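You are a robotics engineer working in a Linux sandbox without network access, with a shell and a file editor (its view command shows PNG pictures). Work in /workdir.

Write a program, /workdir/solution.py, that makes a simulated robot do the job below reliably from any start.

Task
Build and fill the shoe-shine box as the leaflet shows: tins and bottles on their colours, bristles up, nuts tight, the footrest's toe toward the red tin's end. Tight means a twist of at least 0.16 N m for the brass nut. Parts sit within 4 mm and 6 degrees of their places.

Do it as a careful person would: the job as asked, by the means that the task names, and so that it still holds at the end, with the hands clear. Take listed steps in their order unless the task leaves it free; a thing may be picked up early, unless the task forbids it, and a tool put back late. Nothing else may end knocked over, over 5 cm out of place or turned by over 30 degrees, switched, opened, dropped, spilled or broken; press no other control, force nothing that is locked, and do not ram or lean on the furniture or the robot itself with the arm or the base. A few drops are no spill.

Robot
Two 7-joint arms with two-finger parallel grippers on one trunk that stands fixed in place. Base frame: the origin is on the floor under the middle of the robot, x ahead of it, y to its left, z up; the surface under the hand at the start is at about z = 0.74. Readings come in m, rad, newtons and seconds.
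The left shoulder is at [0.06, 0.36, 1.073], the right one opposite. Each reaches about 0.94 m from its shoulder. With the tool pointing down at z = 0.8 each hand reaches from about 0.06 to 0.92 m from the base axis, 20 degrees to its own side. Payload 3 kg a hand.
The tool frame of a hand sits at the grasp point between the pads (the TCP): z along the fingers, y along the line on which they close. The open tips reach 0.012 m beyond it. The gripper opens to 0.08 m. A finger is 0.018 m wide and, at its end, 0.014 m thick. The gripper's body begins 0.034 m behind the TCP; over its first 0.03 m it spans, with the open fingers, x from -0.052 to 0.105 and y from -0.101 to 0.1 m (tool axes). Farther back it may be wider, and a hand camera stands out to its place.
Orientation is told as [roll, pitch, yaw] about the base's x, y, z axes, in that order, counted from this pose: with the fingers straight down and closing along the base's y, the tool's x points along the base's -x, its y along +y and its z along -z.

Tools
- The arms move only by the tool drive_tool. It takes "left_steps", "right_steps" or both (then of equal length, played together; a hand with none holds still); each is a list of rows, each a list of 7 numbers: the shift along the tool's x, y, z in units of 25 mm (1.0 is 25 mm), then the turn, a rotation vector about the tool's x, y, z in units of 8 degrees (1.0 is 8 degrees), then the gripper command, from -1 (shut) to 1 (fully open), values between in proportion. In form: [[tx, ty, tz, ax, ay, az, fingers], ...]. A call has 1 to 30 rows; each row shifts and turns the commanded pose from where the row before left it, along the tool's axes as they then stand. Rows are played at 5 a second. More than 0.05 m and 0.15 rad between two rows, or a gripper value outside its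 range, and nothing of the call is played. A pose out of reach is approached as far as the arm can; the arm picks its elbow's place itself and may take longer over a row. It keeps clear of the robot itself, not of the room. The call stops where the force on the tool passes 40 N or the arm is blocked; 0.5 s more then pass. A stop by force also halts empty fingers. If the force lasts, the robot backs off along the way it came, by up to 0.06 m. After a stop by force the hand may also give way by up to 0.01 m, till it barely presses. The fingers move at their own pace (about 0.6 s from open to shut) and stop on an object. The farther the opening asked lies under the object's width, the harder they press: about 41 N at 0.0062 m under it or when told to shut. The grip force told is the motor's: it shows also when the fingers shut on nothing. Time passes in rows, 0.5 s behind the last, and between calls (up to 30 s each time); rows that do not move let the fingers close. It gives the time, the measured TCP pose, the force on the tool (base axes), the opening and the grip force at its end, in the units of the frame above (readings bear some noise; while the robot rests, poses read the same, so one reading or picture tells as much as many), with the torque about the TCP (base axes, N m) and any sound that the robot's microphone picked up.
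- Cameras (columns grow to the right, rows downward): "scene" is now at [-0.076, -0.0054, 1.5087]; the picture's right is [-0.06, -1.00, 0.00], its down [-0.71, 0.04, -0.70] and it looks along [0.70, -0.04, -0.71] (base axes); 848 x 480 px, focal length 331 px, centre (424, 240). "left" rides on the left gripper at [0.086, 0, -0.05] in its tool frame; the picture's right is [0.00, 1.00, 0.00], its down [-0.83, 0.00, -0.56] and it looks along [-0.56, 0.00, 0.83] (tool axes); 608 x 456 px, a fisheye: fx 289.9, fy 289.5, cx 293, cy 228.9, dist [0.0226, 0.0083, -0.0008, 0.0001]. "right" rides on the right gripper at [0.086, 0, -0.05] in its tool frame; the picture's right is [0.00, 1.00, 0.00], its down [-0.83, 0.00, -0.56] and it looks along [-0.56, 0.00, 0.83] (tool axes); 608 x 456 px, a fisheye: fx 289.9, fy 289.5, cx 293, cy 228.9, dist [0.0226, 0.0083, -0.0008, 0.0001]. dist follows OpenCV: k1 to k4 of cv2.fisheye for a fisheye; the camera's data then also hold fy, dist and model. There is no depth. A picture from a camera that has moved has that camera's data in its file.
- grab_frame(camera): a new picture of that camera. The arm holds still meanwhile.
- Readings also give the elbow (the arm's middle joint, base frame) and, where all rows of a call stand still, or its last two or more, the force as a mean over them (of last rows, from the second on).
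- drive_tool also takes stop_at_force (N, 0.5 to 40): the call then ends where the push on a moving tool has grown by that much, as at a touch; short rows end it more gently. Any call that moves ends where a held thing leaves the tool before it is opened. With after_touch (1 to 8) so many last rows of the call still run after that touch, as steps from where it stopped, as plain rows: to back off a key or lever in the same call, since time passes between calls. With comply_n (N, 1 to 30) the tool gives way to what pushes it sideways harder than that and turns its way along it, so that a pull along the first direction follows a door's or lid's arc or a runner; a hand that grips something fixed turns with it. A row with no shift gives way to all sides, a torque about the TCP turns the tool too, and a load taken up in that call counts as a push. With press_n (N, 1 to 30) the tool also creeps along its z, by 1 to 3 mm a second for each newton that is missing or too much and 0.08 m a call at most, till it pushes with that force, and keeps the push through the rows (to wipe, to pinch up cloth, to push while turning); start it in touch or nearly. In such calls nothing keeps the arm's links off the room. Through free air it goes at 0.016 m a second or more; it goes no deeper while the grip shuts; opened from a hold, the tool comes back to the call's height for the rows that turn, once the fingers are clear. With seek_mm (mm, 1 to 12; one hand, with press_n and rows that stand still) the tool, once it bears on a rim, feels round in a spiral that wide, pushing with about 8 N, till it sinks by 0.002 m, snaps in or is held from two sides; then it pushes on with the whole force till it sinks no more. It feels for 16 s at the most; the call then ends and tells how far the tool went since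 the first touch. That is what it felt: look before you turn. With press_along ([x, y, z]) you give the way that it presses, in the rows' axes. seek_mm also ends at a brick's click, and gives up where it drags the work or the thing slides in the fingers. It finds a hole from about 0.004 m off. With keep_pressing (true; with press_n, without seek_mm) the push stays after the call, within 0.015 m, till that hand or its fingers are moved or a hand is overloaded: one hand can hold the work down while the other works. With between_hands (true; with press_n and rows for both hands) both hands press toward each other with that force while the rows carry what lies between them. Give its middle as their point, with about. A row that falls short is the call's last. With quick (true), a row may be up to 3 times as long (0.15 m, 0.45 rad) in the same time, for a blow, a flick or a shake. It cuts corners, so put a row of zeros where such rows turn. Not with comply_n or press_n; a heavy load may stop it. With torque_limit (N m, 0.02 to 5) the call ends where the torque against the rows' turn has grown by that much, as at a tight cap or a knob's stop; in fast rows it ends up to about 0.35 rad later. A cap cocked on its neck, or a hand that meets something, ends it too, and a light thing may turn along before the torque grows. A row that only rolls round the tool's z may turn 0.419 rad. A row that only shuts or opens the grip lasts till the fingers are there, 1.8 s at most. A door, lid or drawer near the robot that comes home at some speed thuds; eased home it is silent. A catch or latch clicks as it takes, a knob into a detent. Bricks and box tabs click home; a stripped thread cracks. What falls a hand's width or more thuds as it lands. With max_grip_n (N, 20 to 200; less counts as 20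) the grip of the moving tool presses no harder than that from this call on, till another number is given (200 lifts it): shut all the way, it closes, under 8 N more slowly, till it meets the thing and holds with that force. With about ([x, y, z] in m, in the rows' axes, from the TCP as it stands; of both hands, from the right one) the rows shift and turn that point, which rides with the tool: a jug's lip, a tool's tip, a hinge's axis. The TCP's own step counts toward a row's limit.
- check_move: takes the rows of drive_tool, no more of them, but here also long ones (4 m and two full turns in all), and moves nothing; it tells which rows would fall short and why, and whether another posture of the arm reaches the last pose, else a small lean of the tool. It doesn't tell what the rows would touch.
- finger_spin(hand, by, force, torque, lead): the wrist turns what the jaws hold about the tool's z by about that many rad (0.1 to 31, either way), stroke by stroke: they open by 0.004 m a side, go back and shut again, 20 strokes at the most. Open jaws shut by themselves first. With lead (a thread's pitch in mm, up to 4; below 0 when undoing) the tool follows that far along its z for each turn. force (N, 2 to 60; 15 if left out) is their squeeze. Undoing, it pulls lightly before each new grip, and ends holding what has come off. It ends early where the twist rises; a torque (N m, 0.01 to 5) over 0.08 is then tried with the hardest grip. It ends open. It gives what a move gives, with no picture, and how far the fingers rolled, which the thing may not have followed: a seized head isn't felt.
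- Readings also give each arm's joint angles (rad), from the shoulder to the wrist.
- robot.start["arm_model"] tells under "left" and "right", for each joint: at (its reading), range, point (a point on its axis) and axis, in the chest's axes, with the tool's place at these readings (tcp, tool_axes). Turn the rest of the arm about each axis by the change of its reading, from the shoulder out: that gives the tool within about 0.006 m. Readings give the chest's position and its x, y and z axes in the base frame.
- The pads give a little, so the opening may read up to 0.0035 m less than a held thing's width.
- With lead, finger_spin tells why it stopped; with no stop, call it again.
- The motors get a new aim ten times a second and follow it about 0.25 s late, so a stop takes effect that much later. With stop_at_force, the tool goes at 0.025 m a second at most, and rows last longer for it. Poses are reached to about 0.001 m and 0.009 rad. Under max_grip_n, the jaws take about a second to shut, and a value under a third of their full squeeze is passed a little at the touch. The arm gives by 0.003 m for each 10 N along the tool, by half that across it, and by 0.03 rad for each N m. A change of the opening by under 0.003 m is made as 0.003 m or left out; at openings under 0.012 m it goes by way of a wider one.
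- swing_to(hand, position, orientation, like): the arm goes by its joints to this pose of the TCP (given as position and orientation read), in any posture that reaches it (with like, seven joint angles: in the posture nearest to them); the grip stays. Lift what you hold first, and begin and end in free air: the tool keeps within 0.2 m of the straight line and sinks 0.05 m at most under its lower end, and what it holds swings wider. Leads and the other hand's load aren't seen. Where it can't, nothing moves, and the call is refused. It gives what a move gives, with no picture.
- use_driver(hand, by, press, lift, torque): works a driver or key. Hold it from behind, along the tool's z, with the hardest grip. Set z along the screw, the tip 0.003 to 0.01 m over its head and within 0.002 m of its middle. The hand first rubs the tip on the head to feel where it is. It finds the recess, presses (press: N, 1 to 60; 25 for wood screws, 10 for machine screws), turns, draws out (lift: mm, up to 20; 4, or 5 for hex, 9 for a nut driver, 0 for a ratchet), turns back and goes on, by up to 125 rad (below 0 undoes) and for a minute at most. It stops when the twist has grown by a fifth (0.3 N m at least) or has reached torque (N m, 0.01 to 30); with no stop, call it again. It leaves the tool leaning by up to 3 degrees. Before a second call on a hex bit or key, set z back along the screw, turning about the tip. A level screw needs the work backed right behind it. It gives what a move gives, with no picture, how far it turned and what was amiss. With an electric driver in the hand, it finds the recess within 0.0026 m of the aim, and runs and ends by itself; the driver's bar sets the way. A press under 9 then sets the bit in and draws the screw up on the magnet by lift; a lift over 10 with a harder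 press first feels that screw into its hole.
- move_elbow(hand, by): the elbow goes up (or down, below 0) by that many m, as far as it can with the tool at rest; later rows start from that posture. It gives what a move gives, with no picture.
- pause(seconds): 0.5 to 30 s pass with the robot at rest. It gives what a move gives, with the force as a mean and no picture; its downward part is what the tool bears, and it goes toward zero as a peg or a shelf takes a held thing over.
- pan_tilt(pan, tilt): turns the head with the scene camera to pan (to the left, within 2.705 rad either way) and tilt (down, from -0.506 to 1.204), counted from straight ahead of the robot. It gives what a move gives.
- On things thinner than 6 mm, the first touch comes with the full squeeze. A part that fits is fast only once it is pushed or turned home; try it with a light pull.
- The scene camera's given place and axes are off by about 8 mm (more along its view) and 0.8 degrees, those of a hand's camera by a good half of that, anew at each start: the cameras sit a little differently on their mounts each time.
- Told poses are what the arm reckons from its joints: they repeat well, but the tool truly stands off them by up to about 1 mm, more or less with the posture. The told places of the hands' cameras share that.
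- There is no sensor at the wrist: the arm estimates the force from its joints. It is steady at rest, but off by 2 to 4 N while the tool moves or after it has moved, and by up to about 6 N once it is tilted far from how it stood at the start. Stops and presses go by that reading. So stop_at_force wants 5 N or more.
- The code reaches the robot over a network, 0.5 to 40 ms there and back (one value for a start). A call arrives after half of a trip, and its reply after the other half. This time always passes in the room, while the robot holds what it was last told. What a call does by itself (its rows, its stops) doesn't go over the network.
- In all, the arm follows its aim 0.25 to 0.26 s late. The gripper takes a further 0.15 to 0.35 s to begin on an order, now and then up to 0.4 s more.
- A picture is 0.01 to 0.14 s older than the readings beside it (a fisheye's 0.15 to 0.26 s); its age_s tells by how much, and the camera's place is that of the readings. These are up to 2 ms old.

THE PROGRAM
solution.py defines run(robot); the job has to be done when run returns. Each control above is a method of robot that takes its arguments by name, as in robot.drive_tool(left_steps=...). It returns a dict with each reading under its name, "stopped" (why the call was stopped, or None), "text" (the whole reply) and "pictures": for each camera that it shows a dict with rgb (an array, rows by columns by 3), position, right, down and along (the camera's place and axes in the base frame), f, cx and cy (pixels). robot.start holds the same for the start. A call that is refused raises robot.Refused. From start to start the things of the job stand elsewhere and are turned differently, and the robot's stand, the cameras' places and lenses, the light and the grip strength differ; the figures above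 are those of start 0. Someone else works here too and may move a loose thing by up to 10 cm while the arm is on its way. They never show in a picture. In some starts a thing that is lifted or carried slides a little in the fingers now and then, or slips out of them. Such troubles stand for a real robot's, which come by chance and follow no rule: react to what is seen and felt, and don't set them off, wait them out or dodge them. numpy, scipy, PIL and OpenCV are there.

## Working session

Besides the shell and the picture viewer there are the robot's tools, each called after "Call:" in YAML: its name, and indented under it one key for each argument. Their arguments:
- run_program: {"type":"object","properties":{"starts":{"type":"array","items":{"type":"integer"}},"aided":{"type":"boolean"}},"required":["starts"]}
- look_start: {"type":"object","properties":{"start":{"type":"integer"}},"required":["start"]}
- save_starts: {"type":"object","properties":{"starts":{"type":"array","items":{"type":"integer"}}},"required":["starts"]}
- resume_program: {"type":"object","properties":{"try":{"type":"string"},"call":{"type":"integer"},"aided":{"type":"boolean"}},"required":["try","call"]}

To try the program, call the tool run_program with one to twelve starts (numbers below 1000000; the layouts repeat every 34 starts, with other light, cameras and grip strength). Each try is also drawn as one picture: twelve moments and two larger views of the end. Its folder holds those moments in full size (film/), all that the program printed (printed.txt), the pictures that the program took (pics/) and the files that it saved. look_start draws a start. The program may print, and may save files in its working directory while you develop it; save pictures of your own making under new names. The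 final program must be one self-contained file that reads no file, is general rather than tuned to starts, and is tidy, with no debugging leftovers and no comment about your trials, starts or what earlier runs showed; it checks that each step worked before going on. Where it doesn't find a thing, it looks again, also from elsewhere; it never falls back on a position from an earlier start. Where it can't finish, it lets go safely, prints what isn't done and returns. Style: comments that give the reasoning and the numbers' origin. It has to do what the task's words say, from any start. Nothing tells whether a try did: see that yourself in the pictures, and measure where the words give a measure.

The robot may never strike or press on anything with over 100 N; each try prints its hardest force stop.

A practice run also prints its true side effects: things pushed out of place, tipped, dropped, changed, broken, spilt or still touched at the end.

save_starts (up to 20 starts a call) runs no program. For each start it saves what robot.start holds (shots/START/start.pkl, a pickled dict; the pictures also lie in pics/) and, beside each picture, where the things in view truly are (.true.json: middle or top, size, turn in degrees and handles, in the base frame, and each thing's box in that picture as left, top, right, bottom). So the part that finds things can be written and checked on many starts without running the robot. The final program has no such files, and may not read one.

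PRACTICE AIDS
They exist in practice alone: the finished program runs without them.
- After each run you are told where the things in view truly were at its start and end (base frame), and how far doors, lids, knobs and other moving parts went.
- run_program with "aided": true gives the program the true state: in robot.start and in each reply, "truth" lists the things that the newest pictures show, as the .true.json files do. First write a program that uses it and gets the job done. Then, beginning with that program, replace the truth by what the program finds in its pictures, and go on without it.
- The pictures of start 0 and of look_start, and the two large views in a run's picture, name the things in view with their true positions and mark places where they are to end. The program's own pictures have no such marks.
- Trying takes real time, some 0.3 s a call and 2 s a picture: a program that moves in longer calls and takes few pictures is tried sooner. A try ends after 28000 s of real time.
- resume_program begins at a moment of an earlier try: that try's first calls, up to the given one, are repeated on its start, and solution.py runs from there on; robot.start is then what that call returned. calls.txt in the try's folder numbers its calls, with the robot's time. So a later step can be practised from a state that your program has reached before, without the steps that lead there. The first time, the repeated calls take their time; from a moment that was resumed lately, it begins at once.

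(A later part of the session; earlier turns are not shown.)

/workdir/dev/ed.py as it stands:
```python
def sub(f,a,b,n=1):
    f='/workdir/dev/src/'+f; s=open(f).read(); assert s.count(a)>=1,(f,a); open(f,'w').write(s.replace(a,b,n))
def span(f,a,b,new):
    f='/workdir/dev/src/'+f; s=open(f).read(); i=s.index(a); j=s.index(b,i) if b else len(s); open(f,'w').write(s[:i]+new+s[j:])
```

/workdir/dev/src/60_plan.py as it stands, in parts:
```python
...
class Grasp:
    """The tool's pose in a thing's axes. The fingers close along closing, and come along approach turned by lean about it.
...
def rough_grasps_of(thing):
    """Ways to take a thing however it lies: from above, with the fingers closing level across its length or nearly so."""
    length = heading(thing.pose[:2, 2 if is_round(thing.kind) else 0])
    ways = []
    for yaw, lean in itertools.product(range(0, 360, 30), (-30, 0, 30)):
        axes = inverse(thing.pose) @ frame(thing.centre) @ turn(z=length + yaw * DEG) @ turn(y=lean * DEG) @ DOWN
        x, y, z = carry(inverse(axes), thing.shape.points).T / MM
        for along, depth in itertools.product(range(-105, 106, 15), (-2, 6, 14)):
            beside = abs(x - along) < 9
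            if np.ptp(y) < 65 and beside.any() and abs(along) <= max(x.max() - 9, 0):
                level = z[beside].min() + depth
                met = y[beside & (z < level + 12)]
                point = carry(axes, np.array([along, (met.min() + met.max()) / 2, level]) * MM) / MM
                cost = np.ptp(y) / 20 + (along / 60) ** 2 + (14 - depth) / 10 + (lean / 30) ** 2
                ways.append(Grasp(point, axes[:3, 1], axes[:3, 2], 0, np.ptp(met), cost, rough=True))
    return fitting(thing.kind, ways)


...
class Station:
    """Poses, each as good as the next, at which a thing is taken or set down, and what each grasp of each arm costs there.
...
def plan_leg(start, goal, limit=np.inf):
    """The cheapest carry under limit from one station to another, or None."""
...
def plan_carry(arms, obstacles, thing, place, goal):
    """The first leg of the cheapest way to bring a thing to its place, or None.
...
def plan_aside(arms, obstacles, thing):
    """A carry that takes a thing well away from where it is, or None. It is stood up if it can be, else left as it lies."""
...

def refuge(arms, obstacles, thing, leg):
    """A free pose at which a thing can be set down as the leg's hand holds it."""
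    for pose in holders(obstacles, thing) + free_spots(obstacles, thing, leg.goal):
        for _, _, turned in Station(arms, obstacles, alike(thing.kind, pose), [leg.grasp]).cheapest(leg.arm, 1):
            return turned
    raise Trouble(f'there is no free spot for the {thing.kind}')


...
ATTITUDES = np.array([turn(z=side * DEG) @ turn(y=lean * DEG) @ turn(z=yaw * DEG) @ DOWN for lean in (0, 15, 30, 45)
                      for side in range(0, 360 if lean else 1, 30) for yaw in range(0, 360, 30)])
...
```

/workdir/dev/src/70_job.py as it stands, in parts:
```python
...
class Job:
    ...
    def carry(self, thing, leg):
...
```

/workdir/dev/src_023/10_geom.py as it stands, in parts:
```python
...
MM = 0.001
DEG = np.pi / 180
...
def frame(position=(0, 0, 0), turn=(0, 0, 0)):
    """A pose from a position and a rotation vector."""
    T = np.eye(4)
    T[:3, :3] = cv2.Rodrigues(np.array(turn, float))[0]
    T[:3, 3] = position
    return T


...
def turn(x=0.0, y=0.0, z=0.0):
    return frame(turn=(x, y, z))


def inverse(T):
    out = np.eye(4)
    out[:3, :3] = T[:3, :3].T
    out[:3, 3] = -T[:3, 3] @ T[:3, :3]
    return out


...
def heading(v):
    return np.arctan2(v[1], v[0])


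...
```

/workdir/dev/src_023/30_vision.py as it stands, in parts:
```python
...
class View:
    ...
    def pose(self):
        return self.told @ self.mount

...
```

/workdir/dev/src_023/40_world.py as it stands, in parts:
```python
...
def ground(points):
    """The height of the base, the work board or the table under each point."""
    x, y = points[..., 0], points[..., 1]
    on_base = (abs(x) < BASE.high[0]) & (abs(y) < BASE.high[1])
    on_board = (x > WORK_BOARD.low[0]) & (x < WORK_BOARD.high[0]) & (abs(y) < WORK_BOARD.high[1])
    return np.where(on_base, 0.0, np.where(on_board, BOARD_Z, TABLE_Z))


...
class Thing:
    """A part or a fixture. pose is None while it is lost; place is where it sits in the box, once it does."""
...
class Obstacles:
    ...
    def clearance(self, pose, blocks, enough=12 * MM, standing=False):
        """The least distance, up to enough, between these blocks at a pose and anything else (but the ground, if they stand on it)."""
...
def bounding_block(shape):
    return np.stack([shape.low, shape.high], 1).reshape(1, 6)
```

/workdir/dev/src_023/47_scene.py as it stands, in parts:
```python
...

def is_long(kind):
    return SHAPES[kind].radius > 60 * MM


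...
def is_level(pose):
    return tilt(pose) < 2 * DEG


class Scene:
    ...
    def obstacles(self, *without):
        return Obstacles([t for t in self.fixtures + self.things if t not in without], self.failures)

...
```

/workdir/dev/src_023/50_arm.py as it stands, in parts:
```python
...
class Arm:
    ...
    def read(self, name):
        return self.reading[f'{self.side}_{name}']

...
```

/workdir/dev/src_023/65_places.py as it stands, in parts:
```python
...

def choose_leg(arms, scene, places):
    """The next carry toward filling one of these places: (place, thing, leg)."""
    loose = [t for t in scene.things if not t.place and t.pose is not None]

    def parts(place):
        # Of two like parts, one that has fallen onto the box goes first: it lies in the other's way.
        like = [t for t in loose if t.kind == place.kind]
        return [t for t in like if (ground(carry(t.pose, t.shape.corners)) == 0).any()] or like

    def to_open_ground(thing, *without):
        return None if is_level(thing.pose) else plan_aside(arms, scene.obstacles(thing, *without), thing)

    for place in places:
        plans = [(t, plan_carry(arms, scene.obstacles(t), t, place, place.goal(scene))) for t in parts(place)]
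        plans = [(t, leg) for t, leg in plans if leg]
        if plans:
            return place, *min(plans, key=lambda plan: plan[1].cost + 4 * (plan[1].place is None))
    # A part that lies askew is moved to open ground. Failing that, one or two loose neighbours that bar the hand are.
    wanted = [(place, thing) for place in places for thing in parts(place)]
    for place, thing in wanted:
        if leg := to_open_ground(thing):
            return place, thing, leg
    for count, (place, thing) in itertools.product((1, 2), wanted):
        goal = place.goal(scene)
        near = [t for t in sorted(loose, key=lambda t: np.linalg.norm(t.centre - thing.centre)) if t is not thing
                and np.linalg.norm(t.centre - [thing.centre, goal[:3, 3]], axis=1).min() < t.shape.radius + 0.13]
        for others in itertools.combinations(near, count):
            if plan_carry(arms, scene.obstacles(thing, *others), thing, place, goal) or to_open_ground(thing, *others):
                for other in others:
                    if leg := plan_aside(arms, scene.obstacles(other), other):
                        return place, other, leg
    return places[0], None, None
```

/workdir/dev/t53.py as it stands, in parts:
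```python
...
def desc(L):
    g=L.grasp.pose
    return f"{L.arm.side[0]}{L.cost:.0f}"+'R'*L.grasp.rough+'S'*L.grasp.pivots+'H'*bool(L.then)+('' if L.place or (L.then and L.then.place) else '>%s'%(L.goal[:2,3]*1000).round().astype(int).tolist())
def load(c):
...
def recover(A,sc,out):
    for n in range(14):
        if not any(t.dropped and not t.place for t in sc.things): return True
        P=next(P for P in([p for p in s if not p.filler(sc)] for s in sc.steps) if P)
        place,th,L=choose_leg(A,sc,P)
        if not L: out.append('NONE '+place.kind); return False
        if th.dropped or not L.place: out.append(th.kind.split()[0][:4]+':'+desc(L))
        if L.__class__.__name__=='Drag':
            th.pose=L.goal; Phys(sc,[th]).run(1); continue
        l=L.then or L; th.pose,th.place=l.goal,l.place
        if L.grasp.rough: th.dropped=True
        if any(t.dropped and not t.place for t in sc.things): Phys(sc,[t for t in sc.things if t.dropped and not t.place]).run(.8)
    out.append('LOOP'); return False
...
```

```bash
cd /workdir/dev; cat phys.py | head -120; cat lib.py
```

```text
# my own rough physics model, to see how dropped parts come to lie
import mujoco
from t21 import *
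DENS={'tin':1000,'bottle':900,'dauber':650,'brush':550,'nut':8000,'divider':700,'board':650,'bridge':650,'footrest':3000}
def f(v): return ' '.join('%.6f'%x for x in np.ravel(v))
def quat(T): return np.roll(Rotation.from_matrix(T[:3,:3]).as_quat(),1)
class Phys:
    def __init__(s,sc,moving,mu=.6):
        s.sc=sc; s.meshes=[]; out=[]
        def box(x0,x1,y0,y1,z0,z1): return f'<geom type="box" pos="{f(np.array([x0+x1,y0+y1,z0+z1])/2000)}" size="{f(np.abs([x1-x0,y1-y0,z1-z0])/2000)}"/>'
        def geom(so,extra=''):
            c=so.corners; n=len(c)//2; lo,hi=c.min(0),c.max(0); straight=np.allclose(c[:n,:2],c[n:,:2])
            if straight and n>=16: return f'<geom type="cylinder" pos="{f((lo+hi)/2)}" size="{f([(hi-lo)[0]/2,(hi-lo)[2]/2])}" {extra}/>'
            if straight and n==4: return f'<geom type="box" pos="{f((lo+hi)/2)}" size="{f((hi-lo)/2)}" {extra}/>'
            s.meshes.append(f'<mesh name="m{len(s.meshes)}" vertex="{f(c)}"/>'); return f'<geom type="mesh" mesh="m{len(s.meshes)-1}" {extra}/>'
        out+=[box(-260,450,-640,640,-80,-26),box(-205,134,-440,440,-40,-14),'<geom type="plane" pos="0 0 -.76" size="5 5 1"/>']
        out+=[geom(so) for so in BASE.bodies]+[geom(so) for so in FITTINGS.bodies[12:]]
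        for (x,y,reach,t) in((-165,300,97,3.5),(-115,300,97,3.5),(-65,300,97,3.5),(5,255,50,6.5),(90,355,50,6.5)):
            out+=[box(x+sd*t,x+sd*(t+3.6),y+e*reach-7,y+e*reach+7,-14,2) for sd in(-1,1) for e in(-1,1)]
        for e in(-1,1): out+=[box(-186,-134,e*80-5,e*80+5,-14,-4)]+[box(-160+sd*19,-160+sd*26,e*80-5,e*80+5,-14,4) for sd in(-1,1)]
        for name,paint in(('black tin',23),('brown tin',23),('red tin',23),('white bottle',11),('blue bottle',11),('dauber',8)):
            r=paint+6.2
            for a in np.arange(12)*np.pi/6:
                out.append(f'<geom type="box" pos="{f(np.r_[np.add(SEATS[name],(r*np.cos(a),r*np.sin(a))),3.15]/1000)}" euler="0 0 {a/DEG}" size="{f(np.array([1.2,r*.28,3.15])/1000)}"/>')
        L=sc.leaflet.pose; out.append(f'<body pos="{f(L[:3,3])}" quat="{f(quat(L))}">{geom(LEAFLET.solids[0])}</body>')
        s.free=[]
        for t in sc.things:
            if t.pose is None: continue
            free=t in moving or not(t.kind in('nut','footrest','bridge') and (t.place or tilt(t.pose)<.05))
            if t.kind=='end board' and t.place and any(w.kind=='bridge' and w.place for w in sc.things): free=False
            g=''.join(geom(so,f'density="{DENS[t.kind.split()[-1]]}"') for so in t.shape.bodies)
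            out.append(f'<body pos="{f(t.pose[:3,3])}" quat="{f(quat(t.pose))}">{"<freejoint/>"*free}{g}</body>')
            if free: s.free.append(t)
        xml=f'<mujoco><option timestep="0.001" cone="elliptic" impratio="3"><flag multiccd="enable"/></option><default><geom friction="{mu} .005 .0004" condim="6" solref="0.004 1"/></default><asset>{"".join(s.meshes)}</asset><worldbody>{"".join(out)}</worldbody></mujoco>'
        s.m=mujoco.MjModel.from_xml_string(xml); s.d=mujoco.MjData(s.m)
    def run(s,secs,kick=None):
        if kick: k=s.free.index(kick[0]); s.d.qvel[6*k:6*k+6]=kick[1]
        mujoco.mj_step(s.m,s.d,int(secs*1000)); moved=[]
        for k,t in enumerate(s.free):
            q=s.d.qpos[7*k:7*k+7]; T=frame(q[:3],Rotation.from_quat(np.roll(q[3:],-1)).as_rotvec())
            if t.kind in('bridge','divider','side board') and T[2,2]<-.3: T=T@frame(t.shape.centre,(np.pi,0,0))@frame(-t.shape.centre)
            if np.linalg.norm(carry(T,t.shape.corners).mean(0)-carry(t.pose,t.shape.corners).mean(0))>3*MM or abs(tilt(T)-tilt(t.pose))>4*DEG or t.dropped:
                t.pose=T; t.dropped=True; moved.append(t)
                if t.place and not t.place.holds(s.sc,t): t.place=None
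        s.sc.take_stock(); return moved
def ps(T): return '%s t%.0f y%.0f'%((T[:3,3]*1000).round().astype(int).tolist(),tilt(T)/DEG,heading(T[:2,0])/DEG)
if __name__=='__main__':
  cases=[]
  for i in map(int,sys.argv[2:]):
    A,sc,B=world(i); rng=np.random.default_rng(i); t0=time.time()
    for step in sc.steps:
        while P:=[p for p in step if not p.filler(sc)]:
            place,th,L=choose_leg(A,sc,P)
            if not L: th=[w for w in sc.things if w.kind==place.kind and not w.place][0]; th.pose=place.goal(sc); th.place=place; continue
            g=L.grasp.pose; a=L.arm; a.told_aim=a.box@shift(z=.03)@L.start@g; a.load,a.hold,a.opening=th,inverse(g),0
            a.reading={**a.reading,a.side+'_joint angles':[0]*6+[a.sign*a.posture(a.aim)[1]]}
            way=route(a,sc.obstacles(th),shift(z=(place.mouth if L.place else RACK_MOUTH)+HOVER)@L.goal@g); a.load=None
            keep=[(t.pose,t.place) for t in sc.things]
            for n in range(3 if L.place else 0):
                path=[a.aim]
                for P in way:
                    m=max(1,int(np.ceil(max(apart(path[-1],P)[0]/.025,apart(path[-1],P)[1]/(7.5*DEG))))); path+=[between(path[-1],P,(j+1)/m) for j in range(m)]
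                k=min(int(rng.integers(1,12)),len(path)-1); share=k; T=path[k]@inverse(g)
                v=(path[k]-path[k-1])[:3,3]; v=unit(v)*min(np.linalg.norm(v),.025)*5
                th.pose=nudged(T,rng.normal(size=3)*.7*MM,rng.normal(size=3)*1.2*DEG); th.dropped=True
                moved=Phys(sc,[th],rng.uniform(.4,.9)).run(2,(th,np.r_[v,rng.normal(size=3)*.4]))
                cases.append(dict(layout=i,kind=th.kind,share=share,things=[(t.pose,t.place and sc.places.index(t.place),t.dropped) for t in sc.things],
                    text='; '.join('%s %s%s'%(t.kind,ps(t.pose),' P'*bool(t.place)) for t in moved)))
                for t,(p,pl) in zip(sc.things,keep): t.pose,t.place,t.dropped=p,pl,False
            th.pose=L.goal; th.place=L.place
    print(i,'%.0fs'%(time.time()-t0),flush=True)
  pickle.dump(cases,open(sys.argv[1],'wb'))
import glob, os, pickle, sys, time
for _f in sorted(glob.glob('/workdir/dev/src/[0-8]*.py')):
    exec(compile(open(_f).read(), _f, 'exec'))
from vis0 import load, sheet
from explib import rot_of
np.set_printoptions(suppress=True, linewidth=200, precision=3)
def overlay(view, items, zoom=3, crop=None, others=(), gamma=0.7, size=None):
    pts=[Sighting(view,s,T,others,3) for s,T in items]
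    allp=np.vstack([p.pixels for p in pts])
    if crop is None:
        if len(allp)==0: return np.zeros((10,10,3),np.uint8)
        lo=allp.min(0)-12; hi=allp.max(0)+12
    else: lo,hi=np.array(crop[:2],float),np.array(crop[2:],float)
    if size:
        c=(lo+hi)/2; zoom=min(size[0]/(hi-lo)[0],size[1]/(hi-lo)[1]); lo=c-np.array(size)/zoom/2; hi=c+np.array(size)/zoom/2
    w,h=np.round((hi-lo)*zoom).astype(int)
    A=np.array([[zoom,0,-lo[0]*zoom],[0,zoom,-lo[1]*zoom]])
    im=cv2.warpAffine(view.rgb,A,(int(w),int(h)),flags=cv2.INTER_CUBIC)
    im=(255*(np.clip(im,0,255)/255)**gamma).astype(np.uint8)
    for p in pts:
        for q,s in zip(p.pixels,p.silhouette):
            cv2.circle(im,tuple(np.round((q-lo)*zoom*16).astype(int).tolist()),20,(0,255,0) if s else (0,255,255),-1,cv2.LINE_AA,4)
    return im
def d6(d): return frame(d[:3],d[3:6])

def shapefit(build, par, free, obs, blur=(2,1.5,1.1,0.8,0.7,0.7), psd=2.0, verbose=True, maxpts=None):
    """obs: list of dict(view, key, T, others); blocks: obs with the same key share a pose nudge (sd given), same mkey share a mount nudge"""
    global spread, SKIN_STEP, circle
    sp0, ss0, ci0 = spread, SKIN_STEP, circle
    SKIN_STEP=1.0
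    rec=[]
    def sp_rec(a,b,step):
        o=sp0(a,b,step); rec.append(len(o)); return o
    def ci_rec(r,x=0.,y=0.):
        o=ci0(r,x,y); rec.append(len(o)); return o
    def sp_play(a,b,step):
        n=next(it); return a+(b-a)*((np.arange(n)+.5)/n)[:,None]
    def ci_play(r,x=0.,y=0.):
        n=next(it); an=np.arange(n)*2*np.pi/n; return np.c_[np.cos(an),np.sin(an)]*r*(1+(np.pi/n)**2/3)+(x,y)
    par=dict(par); p0=dict(par)
    keys={}
    for o in obs:
        for k in ('key','mkey'):
            if o.get(k) is not None: keys.setdefault(o[k],len(keys))
    nf=len(free); N=nf+6*len(keys); acc=np.zeros(N); sd=np.full(N,float(psd))
    for o in obs:
        if o.get('key') is not None: i=nf+6*keys[o['key']]; sd[i:i+6]=o['sd']
        if o.get('mkey') is not None: i=nf+6*keys[o['mkey']]; sd[i:i+6]=o['msd']
    for near in blur:
        rec.clear(); spread,circle=sp_rec,ci_rec; S=build(**par); D=[]
        for k in free:
            it=iter(rec); spread,circle=sp_play,ci_play
            D.append((build(**{**par,k:par[k]+0.01}).edges[:,:3]-S.edges[:,:3])/0.01)
        spread,circle=sp0,ci0
        look={}
        for i,e in enumerate(S.edges): look[e[:3].tobytes()]=i
        Js=[];O=[];C=[];W=[]
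        for o in obs:
            v=o['view']; s=Sighting(v,S,o['T'],o.get('others',()),round(2.5*near+1))
            if len(s.points)==0: continue
            idx=np.array([look[p.tobytes()] for p in s.points]); L=inverse(v.pose)@o['T']
            J=np.zeros((len(idx),N),np.float32)
            for j in range(nf): J[:,j]=np.sum((v.pixels(carry(L,s.points+D[j][idx]*0.01))-s.pixels)*s.normals,1)/0.01
            for j,e in enumerate(np.eye(6)*1e-5):
                if o.get('key') is not None: J[:,nf+6*keys[o['key']]+j]=s.moved(inverse(v.pose)@nudged(o['T'],e[:3],e[3:]))/1e-5
                if o.get('mkey') is not None: J[:,nf+6*keys[o['mkey']]+j]=s.moved(inverse(d6(e))@L)/1e-5
            Js.append(J*sd.astype(np.float32));O.append(s.offsets);C.append(s.clarity);W.append(s.weights)
        import scipy.sparse as sps
        J=sps.vstack([sps.csr_matrix(j) for j in Js]).astype(float).tocsr();O=np.vstack(O);C=np.vstack(C);W=np.concatenate(W); ch=np.zeros(N)
        for _ in range(15):
            m=O-(J@ch)[:,None]; pull=C*np.exp(-.5*(m/near)**2); pull*=(W/(pull.sum(1)+.25))[:,None]
            A=(J.T@J.multiply((pull.sum(1)/(4*near**2))[:,None])).toarray()+np.eye(N)
            ch=np.linalg.solve(A,J.T@(pull*O).sum(1)/(4*near**2)-acc)
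        acc+=ch; d=ch*sd
        for j,k in enumerate(free): par[k]+=d[j]
        done=set()
        for o in obs:
            if o.get('key') is not None and id(o['T']) not in done:
                done.add(id(o['T'])); e=d[nf+6*keys[o['key']]:][:6]; o['T'][:]=nudged(o['T'],e[:3],e[3:])
            if o.get('mkey') is not None and id(o['view'].mount) not in done:
                done.add(id(o['view'].mount)); o['view'].mount[:]=o['view'].mount@d6(d[nf+6*keys[o['mkey']]:][:6])
    err=np.sqrt(np.diag(np.linalg.inv(A)))*sd
    SKIN_STEP=ss0
    if verbose:
        print('support',np.average((C*np.exp(-.5*m**2)).max(1),weights=W).round(3),' '.join(f'{k}={par[k]:.2f}({err[j]:.2f})' for j,k in enumerate(free)))
    return par
def toolpose(d,h): 
    T=np.eye(4); T[:3,:3]=rot_of(d['reading'][h+'_orientation']); T[:3,3]=d['reading'][h+'_position']; return T
def crude_hand(d,h):
    g=d['reading'][h+'_finger_gap']*500
    return [(Shape(block(-11,11,g-1,g+18,-12,13),block(-11,11,g+3,g+27,-36,-10),block(-11,11,-g+1,-g-18,-12,13),block(-11,11,-g-3,-g-27,-36,-10),block(-24,24,-103,103,-105,-32)),toolpose(d,h))]
RUNS=['007_start6','007_start12']+['009_start%d'%i for i in (0,7,10,17,18,23,24,25)]+['010_start%d'%i for i in (2,9,16,22,30,33)]
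def truth(run):
    from lay import things
    return things(int(run.split('start')[1])%34)
def truebase(run):
    c=[t for t in truth(run) if t['name']=='bridge board'][0]['centre']; return shift(c[0]+.16,c[1],.766)
def getview(run,name,M):
    d=load(run,name); h='left' if name[0] in 'lr' and not name.startswith('right') else 'right'
    v=View(d['pic'],M,crude_hand(d,h)); v.tool=toolpose(d,h); v.gap=d['reading'][h+'_finger_gap']; return v
NAMES={'small black polish tin':'black tin','small brown polish tin':'brown tin','small red polish tin':'red tin','white lotion bottle':'white bottle','blue lotion bottle':'blue bottle','round dauber':'dauber','buffing brush':'brush','bridge board':'bridge','cast footrest':'footrest','brass nut':'nut','pale divider':'divider','side board':'side board','end board':'end board'}
def calib(run,h='right'): return pickle.load(open('/workdir/dev/cal.pkl','rb'))[run,h]
def tpose(t,run,h='right'):
    B,_=calib(run,h); S=SHAPES[NAMES[t['name']]]
    return B@inverse(truebase(run))@frame(t['centre'],(0,0,t['yaw']*DEG))@frame(-S.centre)
def logged(f):
    d=pickle.load(open(f,'rb')); v=View.__new__(View); v.__dict__.update(d['view'])
    v.rgb=cv2.imdecode(d['png'],1).astype(np.float32); v.__dict__.pop('evidence',None)
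    v.smooth=cv2.GaussianBlur(v.rgb,(0,0),.7); v.slopes=[cv2.Sobel(v.smooth,cv2.CV_32F,*a,scale=1/8) for a in ((1,0),(0,1))]
    v.in_front=[(hand_shape(round(d["gap"]*1000)),d['tool'])]; return v,d
def scene_of(d):
    sc=Scene(); sc.base.pose=d['base']; sc.leaflet.pose=d['leaflet']
    for t,(k,T,p) in zip(sc.things,d['things']): t.pose=T
    sc.take_stock(); return sc
def true_of(d,kind,near):
    c=[(carry(inverse(d['B']),t['centre']),t) for t in d['truth'] or [] if NAMES.get(t['name'])==kind]
    return min(c,key=lambda e:np.linalg.norm(e[0]-near)) if c else (None,None)
def vf(run,n): return '/workdir/runs/%s/v_%03d.pkl'%(run,n)
```

```bash
cd /workdir/dev; cat src/30_vision.py src/45_find.py src/35_base.py
```

```text
# ---------------------------------------------------------------------------
# Pictures, and fitting shapes to their edges
# ---------------------------------------------------------------------------

EDGES_KEPT = 5


class View:
    """One picture with its camera. mount is the correction of the camera's told place, gain that of its colours."""

    def __init__(self, picture, mount, in_front=(), gain=1.0):
        self.rgb, self.gain = picture['rgb'].astype(np.float32), gain
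        self.told = frame(picture['position'])
        axes = np.stack([picture['right'], picture['down'], picture['along']], 1)
        self.told[:3, :3] = Rotation.from_matrix(axes).as_matrix()
        self.mount, self.in_front = mount, list(in_front)
        self.focal = np.array([picture['f'], picture.get('fy', picture['f'])])
        self.middle = np.array([picture['cx'], picture['cy']])
        self.fisheye = picture.get('dist')
        self.smooth = cv2.GaussianBlur(self.rgb, (0, 0), 0.7)
        self.slopes = [cv2.Sobel(self.smooth, cv2.CV_32F, *axis, scale=1 / 8) for axis in ((1, 0), (0, 1))]

    @property
    def pose(self):
        return self.told @ self.mount

    def evidence(self):
        return evidence_of(self)

    def rebase(self, axes):
        """Expresses the view in new axes, which are given in the old ones."""
        self.told = inverse(axes) @ self.told
        self.in_front = [(shape, inverse(axes) @ pose) for shape, pose in self.in_front]

    def pixels(self, local):
        """Pixels of points given in the camera's axes."""
        if self.fisheye is None:
            return local[..., :2] / np.maximum(local[..., 2:], 1e-6) * self.focal + self.middle
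        radius = np.hypot(local[..., 0], local[..., 1]) + 1e-12
        angle = np.arctan2(radius, local[..., 2])
        k, square = self.fisheye, angle * angle
        bent = angle * (1 + square * (k[0] + square * (k[1] + square * (k[2] + square * k[3]))))
        return local[..., :2] * (bent / radius)[..., None] * self.focal + self.middle

    def project(self, points):
        return self.pixels(carry(inverse(self.pose), points))

    def rays(self, pixels):
        """The directions in which these pixels of a fisheye look."""
        angles = np.linspace(0, 1.5, 100)
        bent = self.pixels(np.c_[np.sin(angles), 0 * angles, np.cos(angles)])[:, 0]
        flat = (pixels - self.middle) / self.focal
        angle = np.interp(np.linalg.norm(flat, axis=-1), (bent - self.middle[0]) / self.focal[0], angles)[..., None]
        return np.concatenate([unit(flat) * np.sin(angle), np.cos(angle)], -1) @ self.pose[:3, :3].T

    def shows(self, pixels):
        """The fisheye's picture is black beyond 1.1 focal lengths from its middle."""
        rows, columns = self.rgb.shape[:2]
        inside = (pixels >= 3).all(-1) & (pixels[..., 0] < columns - 4) & (pixels[..., 1] < rows - 4)
        if self.fisheye is not None:
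            inside &= np.linalg.norm((pixels - self.middle) / self.focal, axis=-1) < 1.07
        return inside

    def clear(self, points, others=()):
        """Which points are in the picture and hidden neither by a hand nor by one of the others."""
        clear = self.shows(self.project(points))
        for (shape, pose), grow in [(o, 2.5 * MM) for o in self.in_front] + [(o, 0.0) for o in others]:
            back = inverse(pose)
            eye, local = carry(back, self.pose[:3, 3]), carry(back, points[clear])
            clear[clear] = ~shape.hides(local + 1.5 * MM * unit(eye - local), eye, grow)
        return clear

    def edges_across(self, pixels, normals, reach):
        """The clearest edges on a line across each pixel: how far off (px), how clear (0 to 1)."""
        steps = np.arange(-reach - 1, reach + 1.01, 0.5)
        line = pixels[:, None] + normals[:, None] * steps[:, None]
        du, dv = (sample(slope, line) for slope in self.slopes)
        nu, nv = normals[:, None, :1], normals[:, None, 1:]
        across = np.linalg.norm(du * nu + dv * nv, axis=2)
        along = np.linalg.norm(dv * nu - du * nv, axis=2)
        before, here, after = across[:, :-2], across[:, 1:-1], across[:, 2:]
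        peak = (here > before) & (here >= after)
        offsets = steps[1:-1] + 0.25 * (after - before) / np.where(peak, 2 * here - before - after, 1) * peak
        # An edge counts by its contrast, so that one in the shade counts too. The grain reaches
        # about 2 grey levels per px; an edge that runs at a slant to the outline is another one.
        brightness = np.linalg.norm(sample(self.smooth, line[:, 1:-1]), axis=2)
        contrast = np.maximum(here - 1.5 * along[:, 1:-1] - 1.5, 0) * peak / (brightness + 40)
        best = np.argsort(-contrast, axis=1)[:, :EDGES_KEPT]
        contrast = np.take_along_axis(contrast, best, 1)
        return np.take_along_axis(offsets, best, 1), contrast / (contrast + 0.04)


def sample(image, pixels):
    """Bilinear samples at a 2-D array of pixels."""
    return cv2.remap(image, pixels.astype(np.float32), None, cv2.INTER_LINEAR, borderMode=cv2.BORDER_REPLICATE)


def tints(rgb):
    """Brightness and two colour differences as logarithms, so that a colour cast only shifts them."""
    r, g, b = np.moveaxis(np.log(rgb + 15.0), -1, 0)
    return np.stack([g, 2 * (r - g), 2 * (g - b)], -1).astype(np.float32)


class Sighting:
    """The outline that a shape at a pose should show in a view, and the edges found near it."""

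    def __init__(self, view, shape, pose, others, reach):
        self.view = view
        local = inverse(view.pose) @ pose
        points, directions, silhouette = shape.outline(inverse(local)[:3, 3])
        pixels = view.pixels(carry(local, points))
        ahead = view.pixels(carry(local, points + 0.5 * MM * directions)) - pixels
        # An edge point stands for as much of the outline as it covers in the picture, 4 px at most.
        length = np.linalg.norm(ahead, axis=1) * EDGE_STEP / (0.5 * MM)
        keep = view.clear(carry(pose, points), others) & (length > 0.7)
        self.points, self.pixels, self.silhouette = points[keep], pixels[keep], silhouette[keep]
        self.normals = unit(ahead[keep])[:, ::-1] * (1, -1)
        self.weights = np.minimum(length[keep] / 4, 1)
        self.offsets, self.clarity = np.zeros((2, 0, EDGES_KEPT))
        if keep.any():
            self.offsets, self.clarity = view.edges_across(self.pixels, self.normals, reach)

    def moved(self, local):
        """How far (px) each point lies across the outline with the shape at this pose before the camera."""
        return np.sum((self.view.pixels(carry(local, self.points)) - self.pixels) * self.normals, 1)


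def fit(seen, spreads, others=(), wide=False):
    """Finds the numbers x for which shapes match the edges in their views.

    seen lists (view, shape, place): place(x) is the shape's pose for that view. spreads tells how
    far each number may be from 0. Every outline point is drawn to the edges near it by their
    clarity and nearness; "near" shrinks to 0.7 px, so stray edges drop out. That finds its way from
    about 5 px off; a wide fit starts from the best of many guesses and finds it from 16 px.
    Returns x and the share of the outline that lies on edges.
    """
    spreads = np.asarray(spreads, float)
    backs = [inverse(view.pose) for view, _, _ in seen]
    x = np.zeros(len(spreads))
    for near, reach in ((1.8, 16), (1.8, 6), (1.1, 4), (0.7, 3)) if wide else ((2.5, 7), (1.3, 4), (0.7, 3)):
        sightings = [Sighting(view, shape, place(x * spreads), others, reach) for view, shape, place in seen]

        def moved(x):
            return np.concatenate([s.moved(back @ place(x * spreads)) for s, back, (_, _, place) in zip(sightings, backs, seen)])

        offsets = np.vstack([s.offsets for s in sightings])
        clarity = np.vstack([s.clarity for s in sightings])
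        # Neighbouring points share their errors, so about four of them count as one measurement.
        weights = np.concatenate([s.weights for s in sightings]) / 4
        if weights.sum() < 2:
            return np.zeros(len(x)), 0.0
        slopes = np.stack([moved(x + 0.01 * step) / 0.01 for step in np.eye(len(x))], 1)

        def pulls(change, near):
            return clarity * np.exp(-0.5 * ((offsets - (slopes @ change)[:, None]) / near) ** 2)

        change = np.zeros(len(x))
        if reach > 10:
            guesses = np.random.default_rng(0).normal(size=(2000, len(x))) * np.linspace(0, 1.7, 2000)[:, None] ** 0.5
            change = max(guesses, key=lambda guess: weights @ np.log(pulls(guess, near).sum(1) + 0.25) - guess @ guess / 2)
        for _ in range(12):
            pull = pulls(change, near)
            pull *= (weights / near ** 2 / (pull.sum(1) + 0.25))[:, None]
            normal = slopes.T @ (slopes * pull.sum(1)[:, None]) + np.eye(len(x))
            change = np.linalg.solve(normal, slopes.T @ (pull * offsets).sum(1) - x)
        x = x + change
    return x * spreads, np.average(pulls(change, 1.0).max(1), weights=weights)


def fitted(views, shape, pose, spreads, others=(), wide=False, pivot=None):
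    """A shape's pose as the views show it, and its support.

    spreads are three shifts (mm) and three turns (degrees) in the axes of pivot, or about the shape's centre.
    A seventh lets the first view misjudge the distance by that many mm: from close by, a rounded rim
    makes a part look a few percent smaller than its shape.
    """
    centre = carry(pose, shape.centre)
    pivot = frame(centre) if pivot is None else pivot
    local, sight = inverse(pivot) @ pose, unit(centre - views[0].pose[:3, 3])

    def place(x):
        return pivot @ frame(x[:3], x[3:6]) @ local

    seen = [(view, shape, place) for view in views]
    if len(spreads) > 6:
        seen[0] = (views[0], shape, lambda x: frame(sight * x[6]) @ place(x))
    x, support = fit(seen, np.multiply(spreads, ([MM] * 3 + [DEG] * 3 + [MM])[:len(spreads)]), others, wide)
    return place(x), support


def tracked(views, shape, guesses, usual, rare, others, pivot=None):
    """Like fitted, for a shape that as a rule stays within usual of the first guess, but now and then strays farther.

    A far pose has to put five more measurements on edges than the near one; chance gives up to three.
    """
    near = fitted(views, shape, guesses[0], usual, others, False, pivot)

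    def gain(found):
        measurements = sum(Sighting(view, shape, found[0], others, 3).weights.sum() for view in views) / 4
        return 5 if found is near else (found[1] - near[1]) * measurements

    return max([near] + [fitted(views, shape, guess, rare, others, True, pivot) for guess in guesses], key=gain)
# ---------------------------------------------------------------------------
# Searching pictures for things whose place is not known
# ---------------------------------------------------------------------------

CELL, TILE = 4 * MM, 24   # the search grid, and the cells along a side of the tiles that it is done in
SLANTS = 8                # edges are told apart by their direction in steps of 22.5 degrees
MATERIALS = [name for name in COLOURS if name not in ('board', 'table')]


def colour_evidence(rgb, heights):
    """For each material, from -1 to 1: how much better it explains these colours than the ground behind them does."""
    seen = tints(rgb)

    def density(name, spread):
        misses = (seen[..., None, :] - tints(np.array(COLOURS[name]))) / np.float32(spread)
        return np.exp(-0.5 * np.sum(misses * misses, -1)).mean(-1) / np.prod(spread)

    # The spreads are those measured on the parts, and on the evenly coloured board and table. The
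    # cap keeps a part that has the ground's own colour from counting as absent.
    parts = {name: density(name, (0.28, 0.11, 0.15)) for name in MATERIALS}
    behind = np.select([heights > BOARD_Z, heights > TABLE_Z], [parts['walnut'], density('board', (0.18, 0.045, 0.07))],
                       density('table', (0.15, 0.04, 0.05)))
    background = np.minimum(0.6 * behind, 45) + 0.3 * np.mean(list(parts.values()), 0)
    return np.stack([np.tanh(0.5 * np.log((parts[name] + 0.5) / (background + 2))) for name in MATERIALS])


def evidence_of(view):
    """Maps at half the picture's size: one for edges of each slant, then one for each material. 0 where the hand hides."""
    du, dv = view.slopes
    brightness = np.linalg.norm(view.smooth, axis=2)
    maps = []
    for angle in np.arange(SLANTS) * np.pi / SLANTS:
        c, s = np.float32(np.cos(angle)), np.float32(np.sin(angle))
        along, across = np.linalg.norm(du * c + dv * s, axis=2), np.linalg.norm(dv * c - du * s, axis=2)
        contrast = np.maximum(across - 1.5 * along - 1.5, 0) / (brightness + 40)
        # Edges are widened to half a grid cell either way, and count less amid print or bristles.
        clarity = cv2.dilate(contrast / (contrast + 0.04), np.ones((3, 3)))[::2, ::2]
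        maps.append(2 * (clarity - 0.7 * cv2.GaussianBlur(clarity, (0, 0), 6) - 0.12))
    eye, rays = view.pose[:3, 3], view.rays(2.0 * np.moveaxis(np.indices(maps[0].shape)[::-1], 0, -1))
    heights = ground(eye + rays * (BOARD_Z - eye[2]) / np.minimum(rays[..., 2:], -0.1))
    maps = np.concatenate([maps, 0.6 * colour_evidence(view.smooth[::2, ::2] * view.gain, heights)]).astype(np.float32)
    clear = view.clear(eye + 0.3 * rays[::2, ::2].reshape(-1, 3)).reshape(rays[::2, ::2].shape[:2])
    return maps * cv2.erode(np.kron(clear, np.ones((2, 2), np.float32)), np.ones((3, 3)), borderValue=0)


def even_directions(count):
    z, angle = 1 - (2 * np.arange(count) + 1) / count, np.arange(count) * np.pi * (3 - np.sqrt(5))
    return np.c_[np.sqrt(1 - z * z)[:, None] * np.c_[np.cos(angle), np.sin(angle)], z]


SIGHTS = even_directions(160)


def marks_from(shape, eye):
    """What a shape shows to an eye: 48 points on edges and 24 on faces, each with its direction and its map."""

    def some(weights, count):
        return np.searchsorted(np.cumsum(weights), (np.arange(count) + 0.5) / count * np.sum(weights))

    points, directions, silhouette = shape.outline(eye)
    spots, colours = shape.faces(eye)
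    if not (len(points) and len(spots)):
        return None
    edges = some(np.linalg.norm(np.cross(directions, unit(eye - points)), axis=1) * (1 + silhouette), 48)
    faces = some(np.ones(len(spots)), 24)
    return np.vstack([np.c_[points[edges] - shape.centre, directions[edges], np.full(48, -1)],
                      np.c_[spots[faces] - shape.centre, np.zeros((24, 3)), [SLANTS + MATERIALS.index(c) for c in colours[faces]]]])


@functools.cache
def marks_of(shape, sight):
    return marks_from(shape, shape.centre + 0.3 * SIGHTS[sight])


def evidence_at(view, marks, pixels, directions):
    """The evidence for marks at many pixels each (last axis but one), where their edges run in these directions."""
    rows = view.evidence.shape[1]
    slant = np.round(np.arctan2(directions[..., 1], directions[..., 0]) * SLANTS / np.pi) % SLANTS
    top = rows * np.where(marks[..., 6] < 0, slant, marks[..., 6]).astype(np.float32).reshape(-1, 1)
    u, v = pixels
    return cv2.remap(np.vstack(view.evidence), u, np.clip(v, 0, rows - 1, out=v) + top, cv2.INTER_NEAREST)


def shifted_scores(views, shape, pose, shifts):
    """How well a shape matches the views at a pose moved by each of many small shifts."""
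    scores = np.zeros(len(shifts))
    for view in views:
        marks = marks_from(shape, carry(inverse(pose), view.pose[:3, 3]))
        if marks is None:
            continue
        points = carry(pose, marks[:, :3] + shape.centre)
        ahead = view.project(points + MM * marks[:, 3:6] @ pose[:3, :3].T) - view.project(points)
        pixels = np.moveaxis(view.project(points[:, None] + shifts) / 2, -1, 0).astype(np.float32)
        scores += evidence_at(view, marks, np.ascontiguousarray(pixels), ahead).mean(0)
    return scores / len(views)


def sweep(views, shape, stances, region, levels, count):
    """Tries a shape in each stance on each cell of a region (x0, x1, y0, y1). Returns the best few poses.

    A stance is a pose with the shape's centre over the origin and its lowest point at height 0.
    levels(points) gives the heights on which it may stand there.
    """
    steps = (np.arange(TILE) - (TILE - 1) / 2) * CELL
    cells = np.array([(x, y, 0) for x in steps for y in steps])
    # Nine knots of a tile are projected exactly, its cells by a parabola through them.
    knots = np.array([(x, y, 0) for x in (-1, 0, 1) for y in (-1, 0, 1)]) * steps[-1]
    t = steps / steps[-1]
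    blend = np.kron(*[np.array([t * (t - 1) / 2, 1 - t * t, t * (t + 1) / 2], np.float32)] * 2)
    turns, centres = stances[:, :3, :3], stances[:, :3, :3] @ shape.centre + stances[:, :3, 3]
    x0, x1, y0, y1 = region
    found = []
    for x, y in itertools.product(*[np.arange(low, high, TILE * CELL) - steps[0] for low, high in ((x0, x1), (y0, y1))]):
        for level in levels(1.3 * knots + (x, y, 0)):
            middle = np.array([x, y, level])
            scores, seen = np.zeros((len(stances), len(cells)), np.float32), np.zeros(len(cells))
            for view in views:
                shown = sample(view.evidence[0], view.project(cells + middle + centres[0])[None] / 2)[0] != 0
                if shown.mean() < 0.05:
                    continue
                sights = np.argmax((view.pose[:3, 3] - middle - centres[0]) @ turns @ SIGHTS.T, 1)
                marks = np.array([marks_of(shape, sight) for sight in sights])
                points = marks[..., :3] @ turns.transpose(0, 2, 1) + (centres + middle)[:, None]
                pixels = view.project(points[:, :, None] + knots) / 2
                ahead = view.project(points + MM * marks[..., 3:6] @ turns.transpose(0, 2, 1)) / 2 - pixels[:, :, 4]
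                pixels = [pixels[..., axis].astype(np.float32).reshape(-1, 9) @ blend for axis in (0, 1)]
                scores += evidence_at(view, marks, pixels, ahead).reshape(len(stances), -1, len(cells)).mean(1)
                seen += shown
            best = scores.max(0) / (seen + 1) * ((cells[:, 0] + x < x1) & (cells[:, 1] + y < y1))
            peaks = np.flatnonzero((best == maximum_filter(best.reshape(TILE, TILE), 5).ravel()) & (best > 0))
            found += [(best[k], frame(cells[k] + middle) @ stances[scores[:, k].argmax()]) for k in peaks]
    return distinct(shape.centre[None], [pose for _, pose in sorted(found, key=lambda peak: -peak[0])], count, 10 * MM)


def distinct(points, poses, count, distance):
    """The first count of the poses that each put one of a thing's points this far from where the earlier ones do."""
    chosen = []
    for pose in poses:
        if len(chosen) < count and all(np.linalg.norm(carry(pose - other, points), axis=1).max() > distance for other in chosen):
            chosen.append(pose)
    return chosen


def stances_of(shape, lean, yaws):
    poses = np.array([turn(z=yaw) @ lean @ frame(-shape.centre) for yaw in yaws])
    return shift(z=-carry(poses[0], shape.corners)[:, 2].min()) @ poses


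def likeness(views, shape, pose, others):
    """How well a shape at a pose explains the views, and how much of it they show (1 for all of it in one view).

    A part that is there gives 0.4 to 0.9, bare ground about 0.
    """
    total = shown = 0.0
    for view in views:
        spots, colours = shape.faces(carry(inverse(pose), view.pose[:3, 3]))
        spots = carry(pose, spots)
        clear = view.clear(spots, others)
        sighting = Sighting(view, shape, pose, others, 3)
        if clear.any() and sighting.weights.sum() > 6:
            edges = np.average((sighting.clarity * np.exp(-0.5 * sighting.offsets ** 2)).max(1), weights=sighting.weights)
            u, v = np.round(view.project(spots[clear]) / 2).astype(int).T
            colour = view.evidence[[SLANTS + MATERIALS.index(name) for name in colours[clear]], v, u].mean()
            total, shown = total + clear.mean() * (edges + 0.7 * colour), shown + clear.mean()
    return total / (shown + 0.1), shown
# ---------------------------------------------------------------------------
# Finding the base, and with it the true places of the cameras
# ---------------------------------------------------------------------------


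def level_grid(pose, x_range, y_range, cell):
    """Points on the x-y plane of a pose: rows run along x, columns along y."""
    x, y = np.meshgrid(np.arange(*x_range, cell), np.arange(*y_range, cell), indexing='ij')
    return carry(pose, np.stack([x, y, np.zeros_like(x)], -1))


def match_base(view, guess, reach, yaws, cell):
    """Slides a drawing of the empty base over the view, flattened onto the guessed plane.

    Returns the correlation and the pose at the best match.
    """
    half = np.array([110, 160]) * MM
    plan = level_grid(np.eye(4), (-half[0], half[0]), (-half[1], half[1]), cell)
    drawing = np.tile(BOARD_COLOUR.astype(float), plan.shape[:2] + (1,))
    for solid in BASE.solids:
        if solid.colour:
            drawing[solid.depth(plan + UP * solid.corners[:, 2].max()) > -1e-6] = COLOURS[solid.colour][-3]
    best = (-1.0, guess)
    for yaw in yaws:
        plane = guess @ turn(z=yaw)
        grid = level_grid(plane, *[(-h - reach, h + reach) for h in half], cell)
        flat = tints(sample(view.smooth, view.project(grid)))
        clear = view.clear(grid.reshape(-1, 3)).reshape(grid.shape[:2])
        flat[~clear] = flat[clear].mean(0) if clear.any() else 0
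        _, score, _, (column, row) = cv2.minMaxLoc(cv2.matchTemplate(flat, tints(drawing), cv2.TM_CCOEFF_NORMED))
        best = max(best, (score, plane @ shift(row * cell - reach, column * cell - reach)), key=lambda found: found[0])
    return best


def calibrate(views, guess):
    """Finds the base's pose and corrects the camera's mount, from views at several turns of one hand.

    An error of the mount turns with the hand while the base stays, which tells the two apart.
    Returns the pose and the share of the base's outline that lies on edges.
    """
    mount = views[0].mount
    spreads = np.r_[[20 * MM] * 3, 0.3 * DEG, 0.3 * DEG, 5 * DEG, [5 * MM] * 3, [0.5 * DEG] * 3]

    def placer(view, base):
        # Moving the camera by a step looks like moving the base by the opposite step.
        camera = view.pose
        return lambda x: camera @ inverse(frame(x[6:9], x[9:12])) @ inverse(camera) @ nudged(base, x[:3], x[3:6])

    # First each view by itself, then the numbers that put the discs where most views showed them.
    marks = np.array([[x * MM, y * MM, 0] for x, y in SEATS.values()])
    alone = []
    for view in views:
        _, rough = match_base(view, guess, 50 * MM, np.array([-4, 0, 4]) * DEG, 2 * MM)
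        pose, support = fitted([view], BASE, rough, (4, 4, 5, 1, 1, 1), wide=True)
        if support > 0.25:
            alone.append((view, placer(view, guess), view.project(carry(pose, marks))))
    if len(alone) < 3:
        return guess, 0.0
    x = spreads * least_squares(
        lambda x: np.concatenate([x] + [(view.project(carry(place(x * spreads), marks)) - pixels).ravel()
                                        for view, place, pixels in alone]), np.zeros(12), loss='soft_l1').x
    base = nudged(guess, x[:3], x[3:6])
    mount[:] = mount @ frame(x[6:9], x[9:12])
    x, support = fit([(view, BASE, placer(view, base)) for view in views], spreads / 3)
    mount[:] = mount @ frame(x[6:9], x[9:12])
    return nudged(base, x[:3], x[3:6]), support
```

```bash
cd /workdir/dev; cat > e7.py <<'EOF'
import sys; sys.path.insert(0,'/workdir/dev')
from ed import *
sub('60_plan.py','''def refuge(''','''def presses_of(thing):
    """Ways to set the tips of the shut fingers on the upper face of a board, as grasps of no width."""
    body = thing.shape.solids[0]
    face, middle = np.argmax(body.normals @ thing.pose[2, :3]), body.corners.mean(0)
    top = (middle + body.normals[face] * (body.offsets[face] - body.normals[face] @ middle)) / MM
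    return [Grasp(top + (along, 0, 0) - 11 * axes[:3, 2], axes[:3, 1], axes[:3, 2], 0, 0, (along / 60) ** 2)
            for along in range(-120, 121, 30) if abs(along) < thing.shape.high[0] / MM - 15 for axes in inverse(thing.pose) @ ATTITUDES]


def plan_drag(arms, obstacles, thing):
    """A pull with the fingertips that brings a fallen board out of a gap or a corner, to where it can be taken. Or None."""

    def room(pose):
        return obstacles.clearance(pose, bounding_block(thing.shape), 0, standing=True)

    presses, legs = presses_of(thing), []
    start = Station(arms, obstacles, thing.pose[None], presses, 0, 0)
    for way in heading(thing.pose[:2, 0]) + np.arange(0, 360, 30) * DEG:
        for length in range(10, 131, 10):
            move = carry(turn(z=way), (length * MM, 0, 0))
            goal = frame(move) @ thing.pose
            # It may go on touching what it lies on, but not run into anything or over an edge.
            if room(goal) < room(thing.pose) - MM or ground(thing.centre + move) < ground(thing.centre):
                break
            if length in (20, 40, 80, 130) and (leg := plan_leg(start, Station(arms, obstacles, goal[None], presses, 0, 0))):
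                if then := plan_aside(arms, obstacles, Thing(thing.kind, goal)):
                    leg.cost += then.cost + length / 100
                    legs.append(leg)
    return min(legs, key=lambda leg: leg.cost, default=None)


def refuge(''')
sub('60_plan.py','itertools.product(range(-105, 106, 15), (-2, 6, 14))','itertools.product(range(-135, 136, 15), (-2, 6, 14))')
sub('60_plan.py','abs(along) <= max(x.max() - 9, 0)','abs(along) <= max(x.max() - 8, 0)')
span('65_places.py','def choose_leg',None,'''def choose_leg(arms, scene, places):
    """The next carry toward filling one of these places: (place, thing, leg)."""
    loose = [t for t in scene.things if not t.place and t.pose is not None]

    def parts(place):
        # Of two like parts, one that has fallen onto the box goes first: it lies in the other's way.
        like = [t for t in loose if t.kind == place.kind]
        return [t for t in like if (ground(carry(t.pose, t.shape.corners)) == 0).any()] or like

    def to_open_ground(thing, *without):
        return None if is_level(thing.pose) else plan_aside(arms, scene.obstacles(thing, *without), thing)

    for place in places:
        plans = [(t, plan_carry(arms, scene.obstacles(t), t, place, place.goal(scene))) for t in parts(place)]
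        plans = [(t, leg) for t, leg in plans if leg]
        if plans:
            return place, *min(plans, key=lambda plan: plan[1].cost + 4 * (plan[1].place is None))
    # A part that lies askew is moved to open ground. Failing that, one or two loose neighbours that bar the hand are.
    wanted = [(place, thing) for place in places for thing in parts(place)]
    for place, thing in wanted:
        if leg := to_open_ground(thing):
            return place, thing, leg
    for count, (place, thing) in itertools.product((1, 2), wanted):
        goal = place.goal(scene)
        near = [t for t in sorted(loose, key=lambda t: np.linalg.norm(t.centre - thing.centre)) if t is not thing
                and np.linalg.norm(t.centre - [thing.centre, goal[:3, 3]], axis=1).min() < t.shape.radius + 0.13]
        for others in itertools.combinations(near, count):
            if plan_carry(arms, scene.obstacles(thing, *others), thing, place, goal) or to_open_ground(thing, *others):
                for other in others:
                    if leg := plan_aside(arms, scene.obstacles(other), other):
                        return place, other, leg
    for place, thing in wanted:
        if is_plank(thing.kind) and (leg := plan_drag(arms, scene.obstacles(thing), thing)):
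            return place, thing, leg
    return places[0], None, None
''')
sub('47_scene.py','''def is_long(kind):''','''def is_plank(kind):
    return kind.split()[-1] in ('divider', 'board', 'bridge')


def is_long(kind):''')
s=open('t53.py').read()
s=s.replace("if L.__class__.__name__=='Drag':","if not L.grasp.width:").replace("+'R'*L.grasp.rough","+'D'*(not L.grasp.width)+'R'*L.grasp.rough")
open('t53.py','w').write(s)
EOF
python3 e7.py; export OMP_NUM_THREADS=1 OPENBLAS_NUM_THREADS=1
(timeout 560 python3 t53.py de0.pkl all 38 85 134 181 229 179 223 226 > o0.txt 2>&1 &  timeout 560 python3 t53.py de1.pkl all 85 132 133 134 228 35 131 222 227 > o1.txt 2>&1; wait); cat o0.txt o1.txt
```

```text
FAIL 0 38 bridge | bridge [-106, 16, -6] t27 y-89 | NONE bridge 65s
ok   0 85 bridge | bridge [-113, 0, -14] t0 y-91 | brid:l6D>[-114, -130] brid:r3 54s
ok   0 134 bridge | bridge [-92, 0, 2] t66 y90 | brid:l6D>[-92, -130] brid:r4H 127s
FAIL 0 179 end board | end board [94, 353, 10] t104 y-90 | NONE end board 99s
ok   0 181 bridge | bridge [-115, 3, -14] t0 y-90 | brid:l9D>[-114, -127] brid:r4 56s
ok   0 223 end board | end board [5, 221, 10] t99 y-96 | end:l16D>[17, 237] end:l16S>[-175, 305] end:l0 69s
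ok   0 226 end board | end board [71, 319, 8] t95 y-73 | end:l13D>[52, 313] end:l13S>[-100, 305] end:l0 46s
FAIL 1 35 end board | end board [102, 356, 7] t103 y-99 | NONE end board 92s
ok   1 85 bridge | bridge [-105, -1, -5] t29 y-89 | brid:l6D>[-103, -131] brid:r4R>[-39, -208] brid:r2D>[-53, -248] brid:r1 314s
FAIL 1 131 end board | end board [101, 352, 7] t103 y-82 | NONE end board 85s
```

```bash
cd /workdir/dev; cat o0.txt o1.txt; grep -n "plan_drag\|presses_of\|is_plank" src/*.py; pgrep -af t53
```

```text
FAIL 0 38 bridge | bridge [-106, 16, -6] t27 y-89 | NONE bridge 65s
ok   0 85 bridge | bridge [-113, 0, -14] t0 y-91 | brid:l6D>[-114, -130] brid:r3 54s
ok   0 134 bridge | bridge [-92, 0, 2] t66 y90 | brid:l6D>[-92, -130] brid:r4H 127s
FAIL 0 179 end board | end board [94, 353, 10] t104 y-90 | NONE end board 99s
ok   0 181 bridge | bridge [-115, 3, -14] t0 y-90 | brid:l9D>[-114, -127] brid:r4 56s
ok   0 223 end board | end board [5, 221, 10] t99 y-96 | end:l16D>[17, 237] end:l16S>[-175, 305] end:l0 69s
ok   0 226 end board | end board [71, 319, 8] t95 y-73 | end:l13D>[52, 313] end:l13S>[-100, 305] end:l0 46s
FAIL 1 35 end board | end board [102, 356, 7] t103 y-99 | NONE end board 92s
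ok   1 85 bridge | bridge [-105, -1, -5] t29 y-89 | brid:l6D>[-103, -131] brid:r4R>[-39, -208] brid:r2D>[-53, -248] brid:r1 314s
FAIL 1 131 end board | end board [101, 352, 7] t103 y-82 | NONE end board 85s
src/47_scene.py:27:def is_plank(kind):
src/60_plan.py:366:def presses_of(thing):
src/60_plan.py:375:def plan_drag(arms, obstacles, thing):
src/60_plan.py:381:    presses, legs = presses_of(thing), []
src/65_places.py:97:        if is_plank(thing.kind) and (leg := plan_drag(arms, scene.obstacles(thing), thing)):
```

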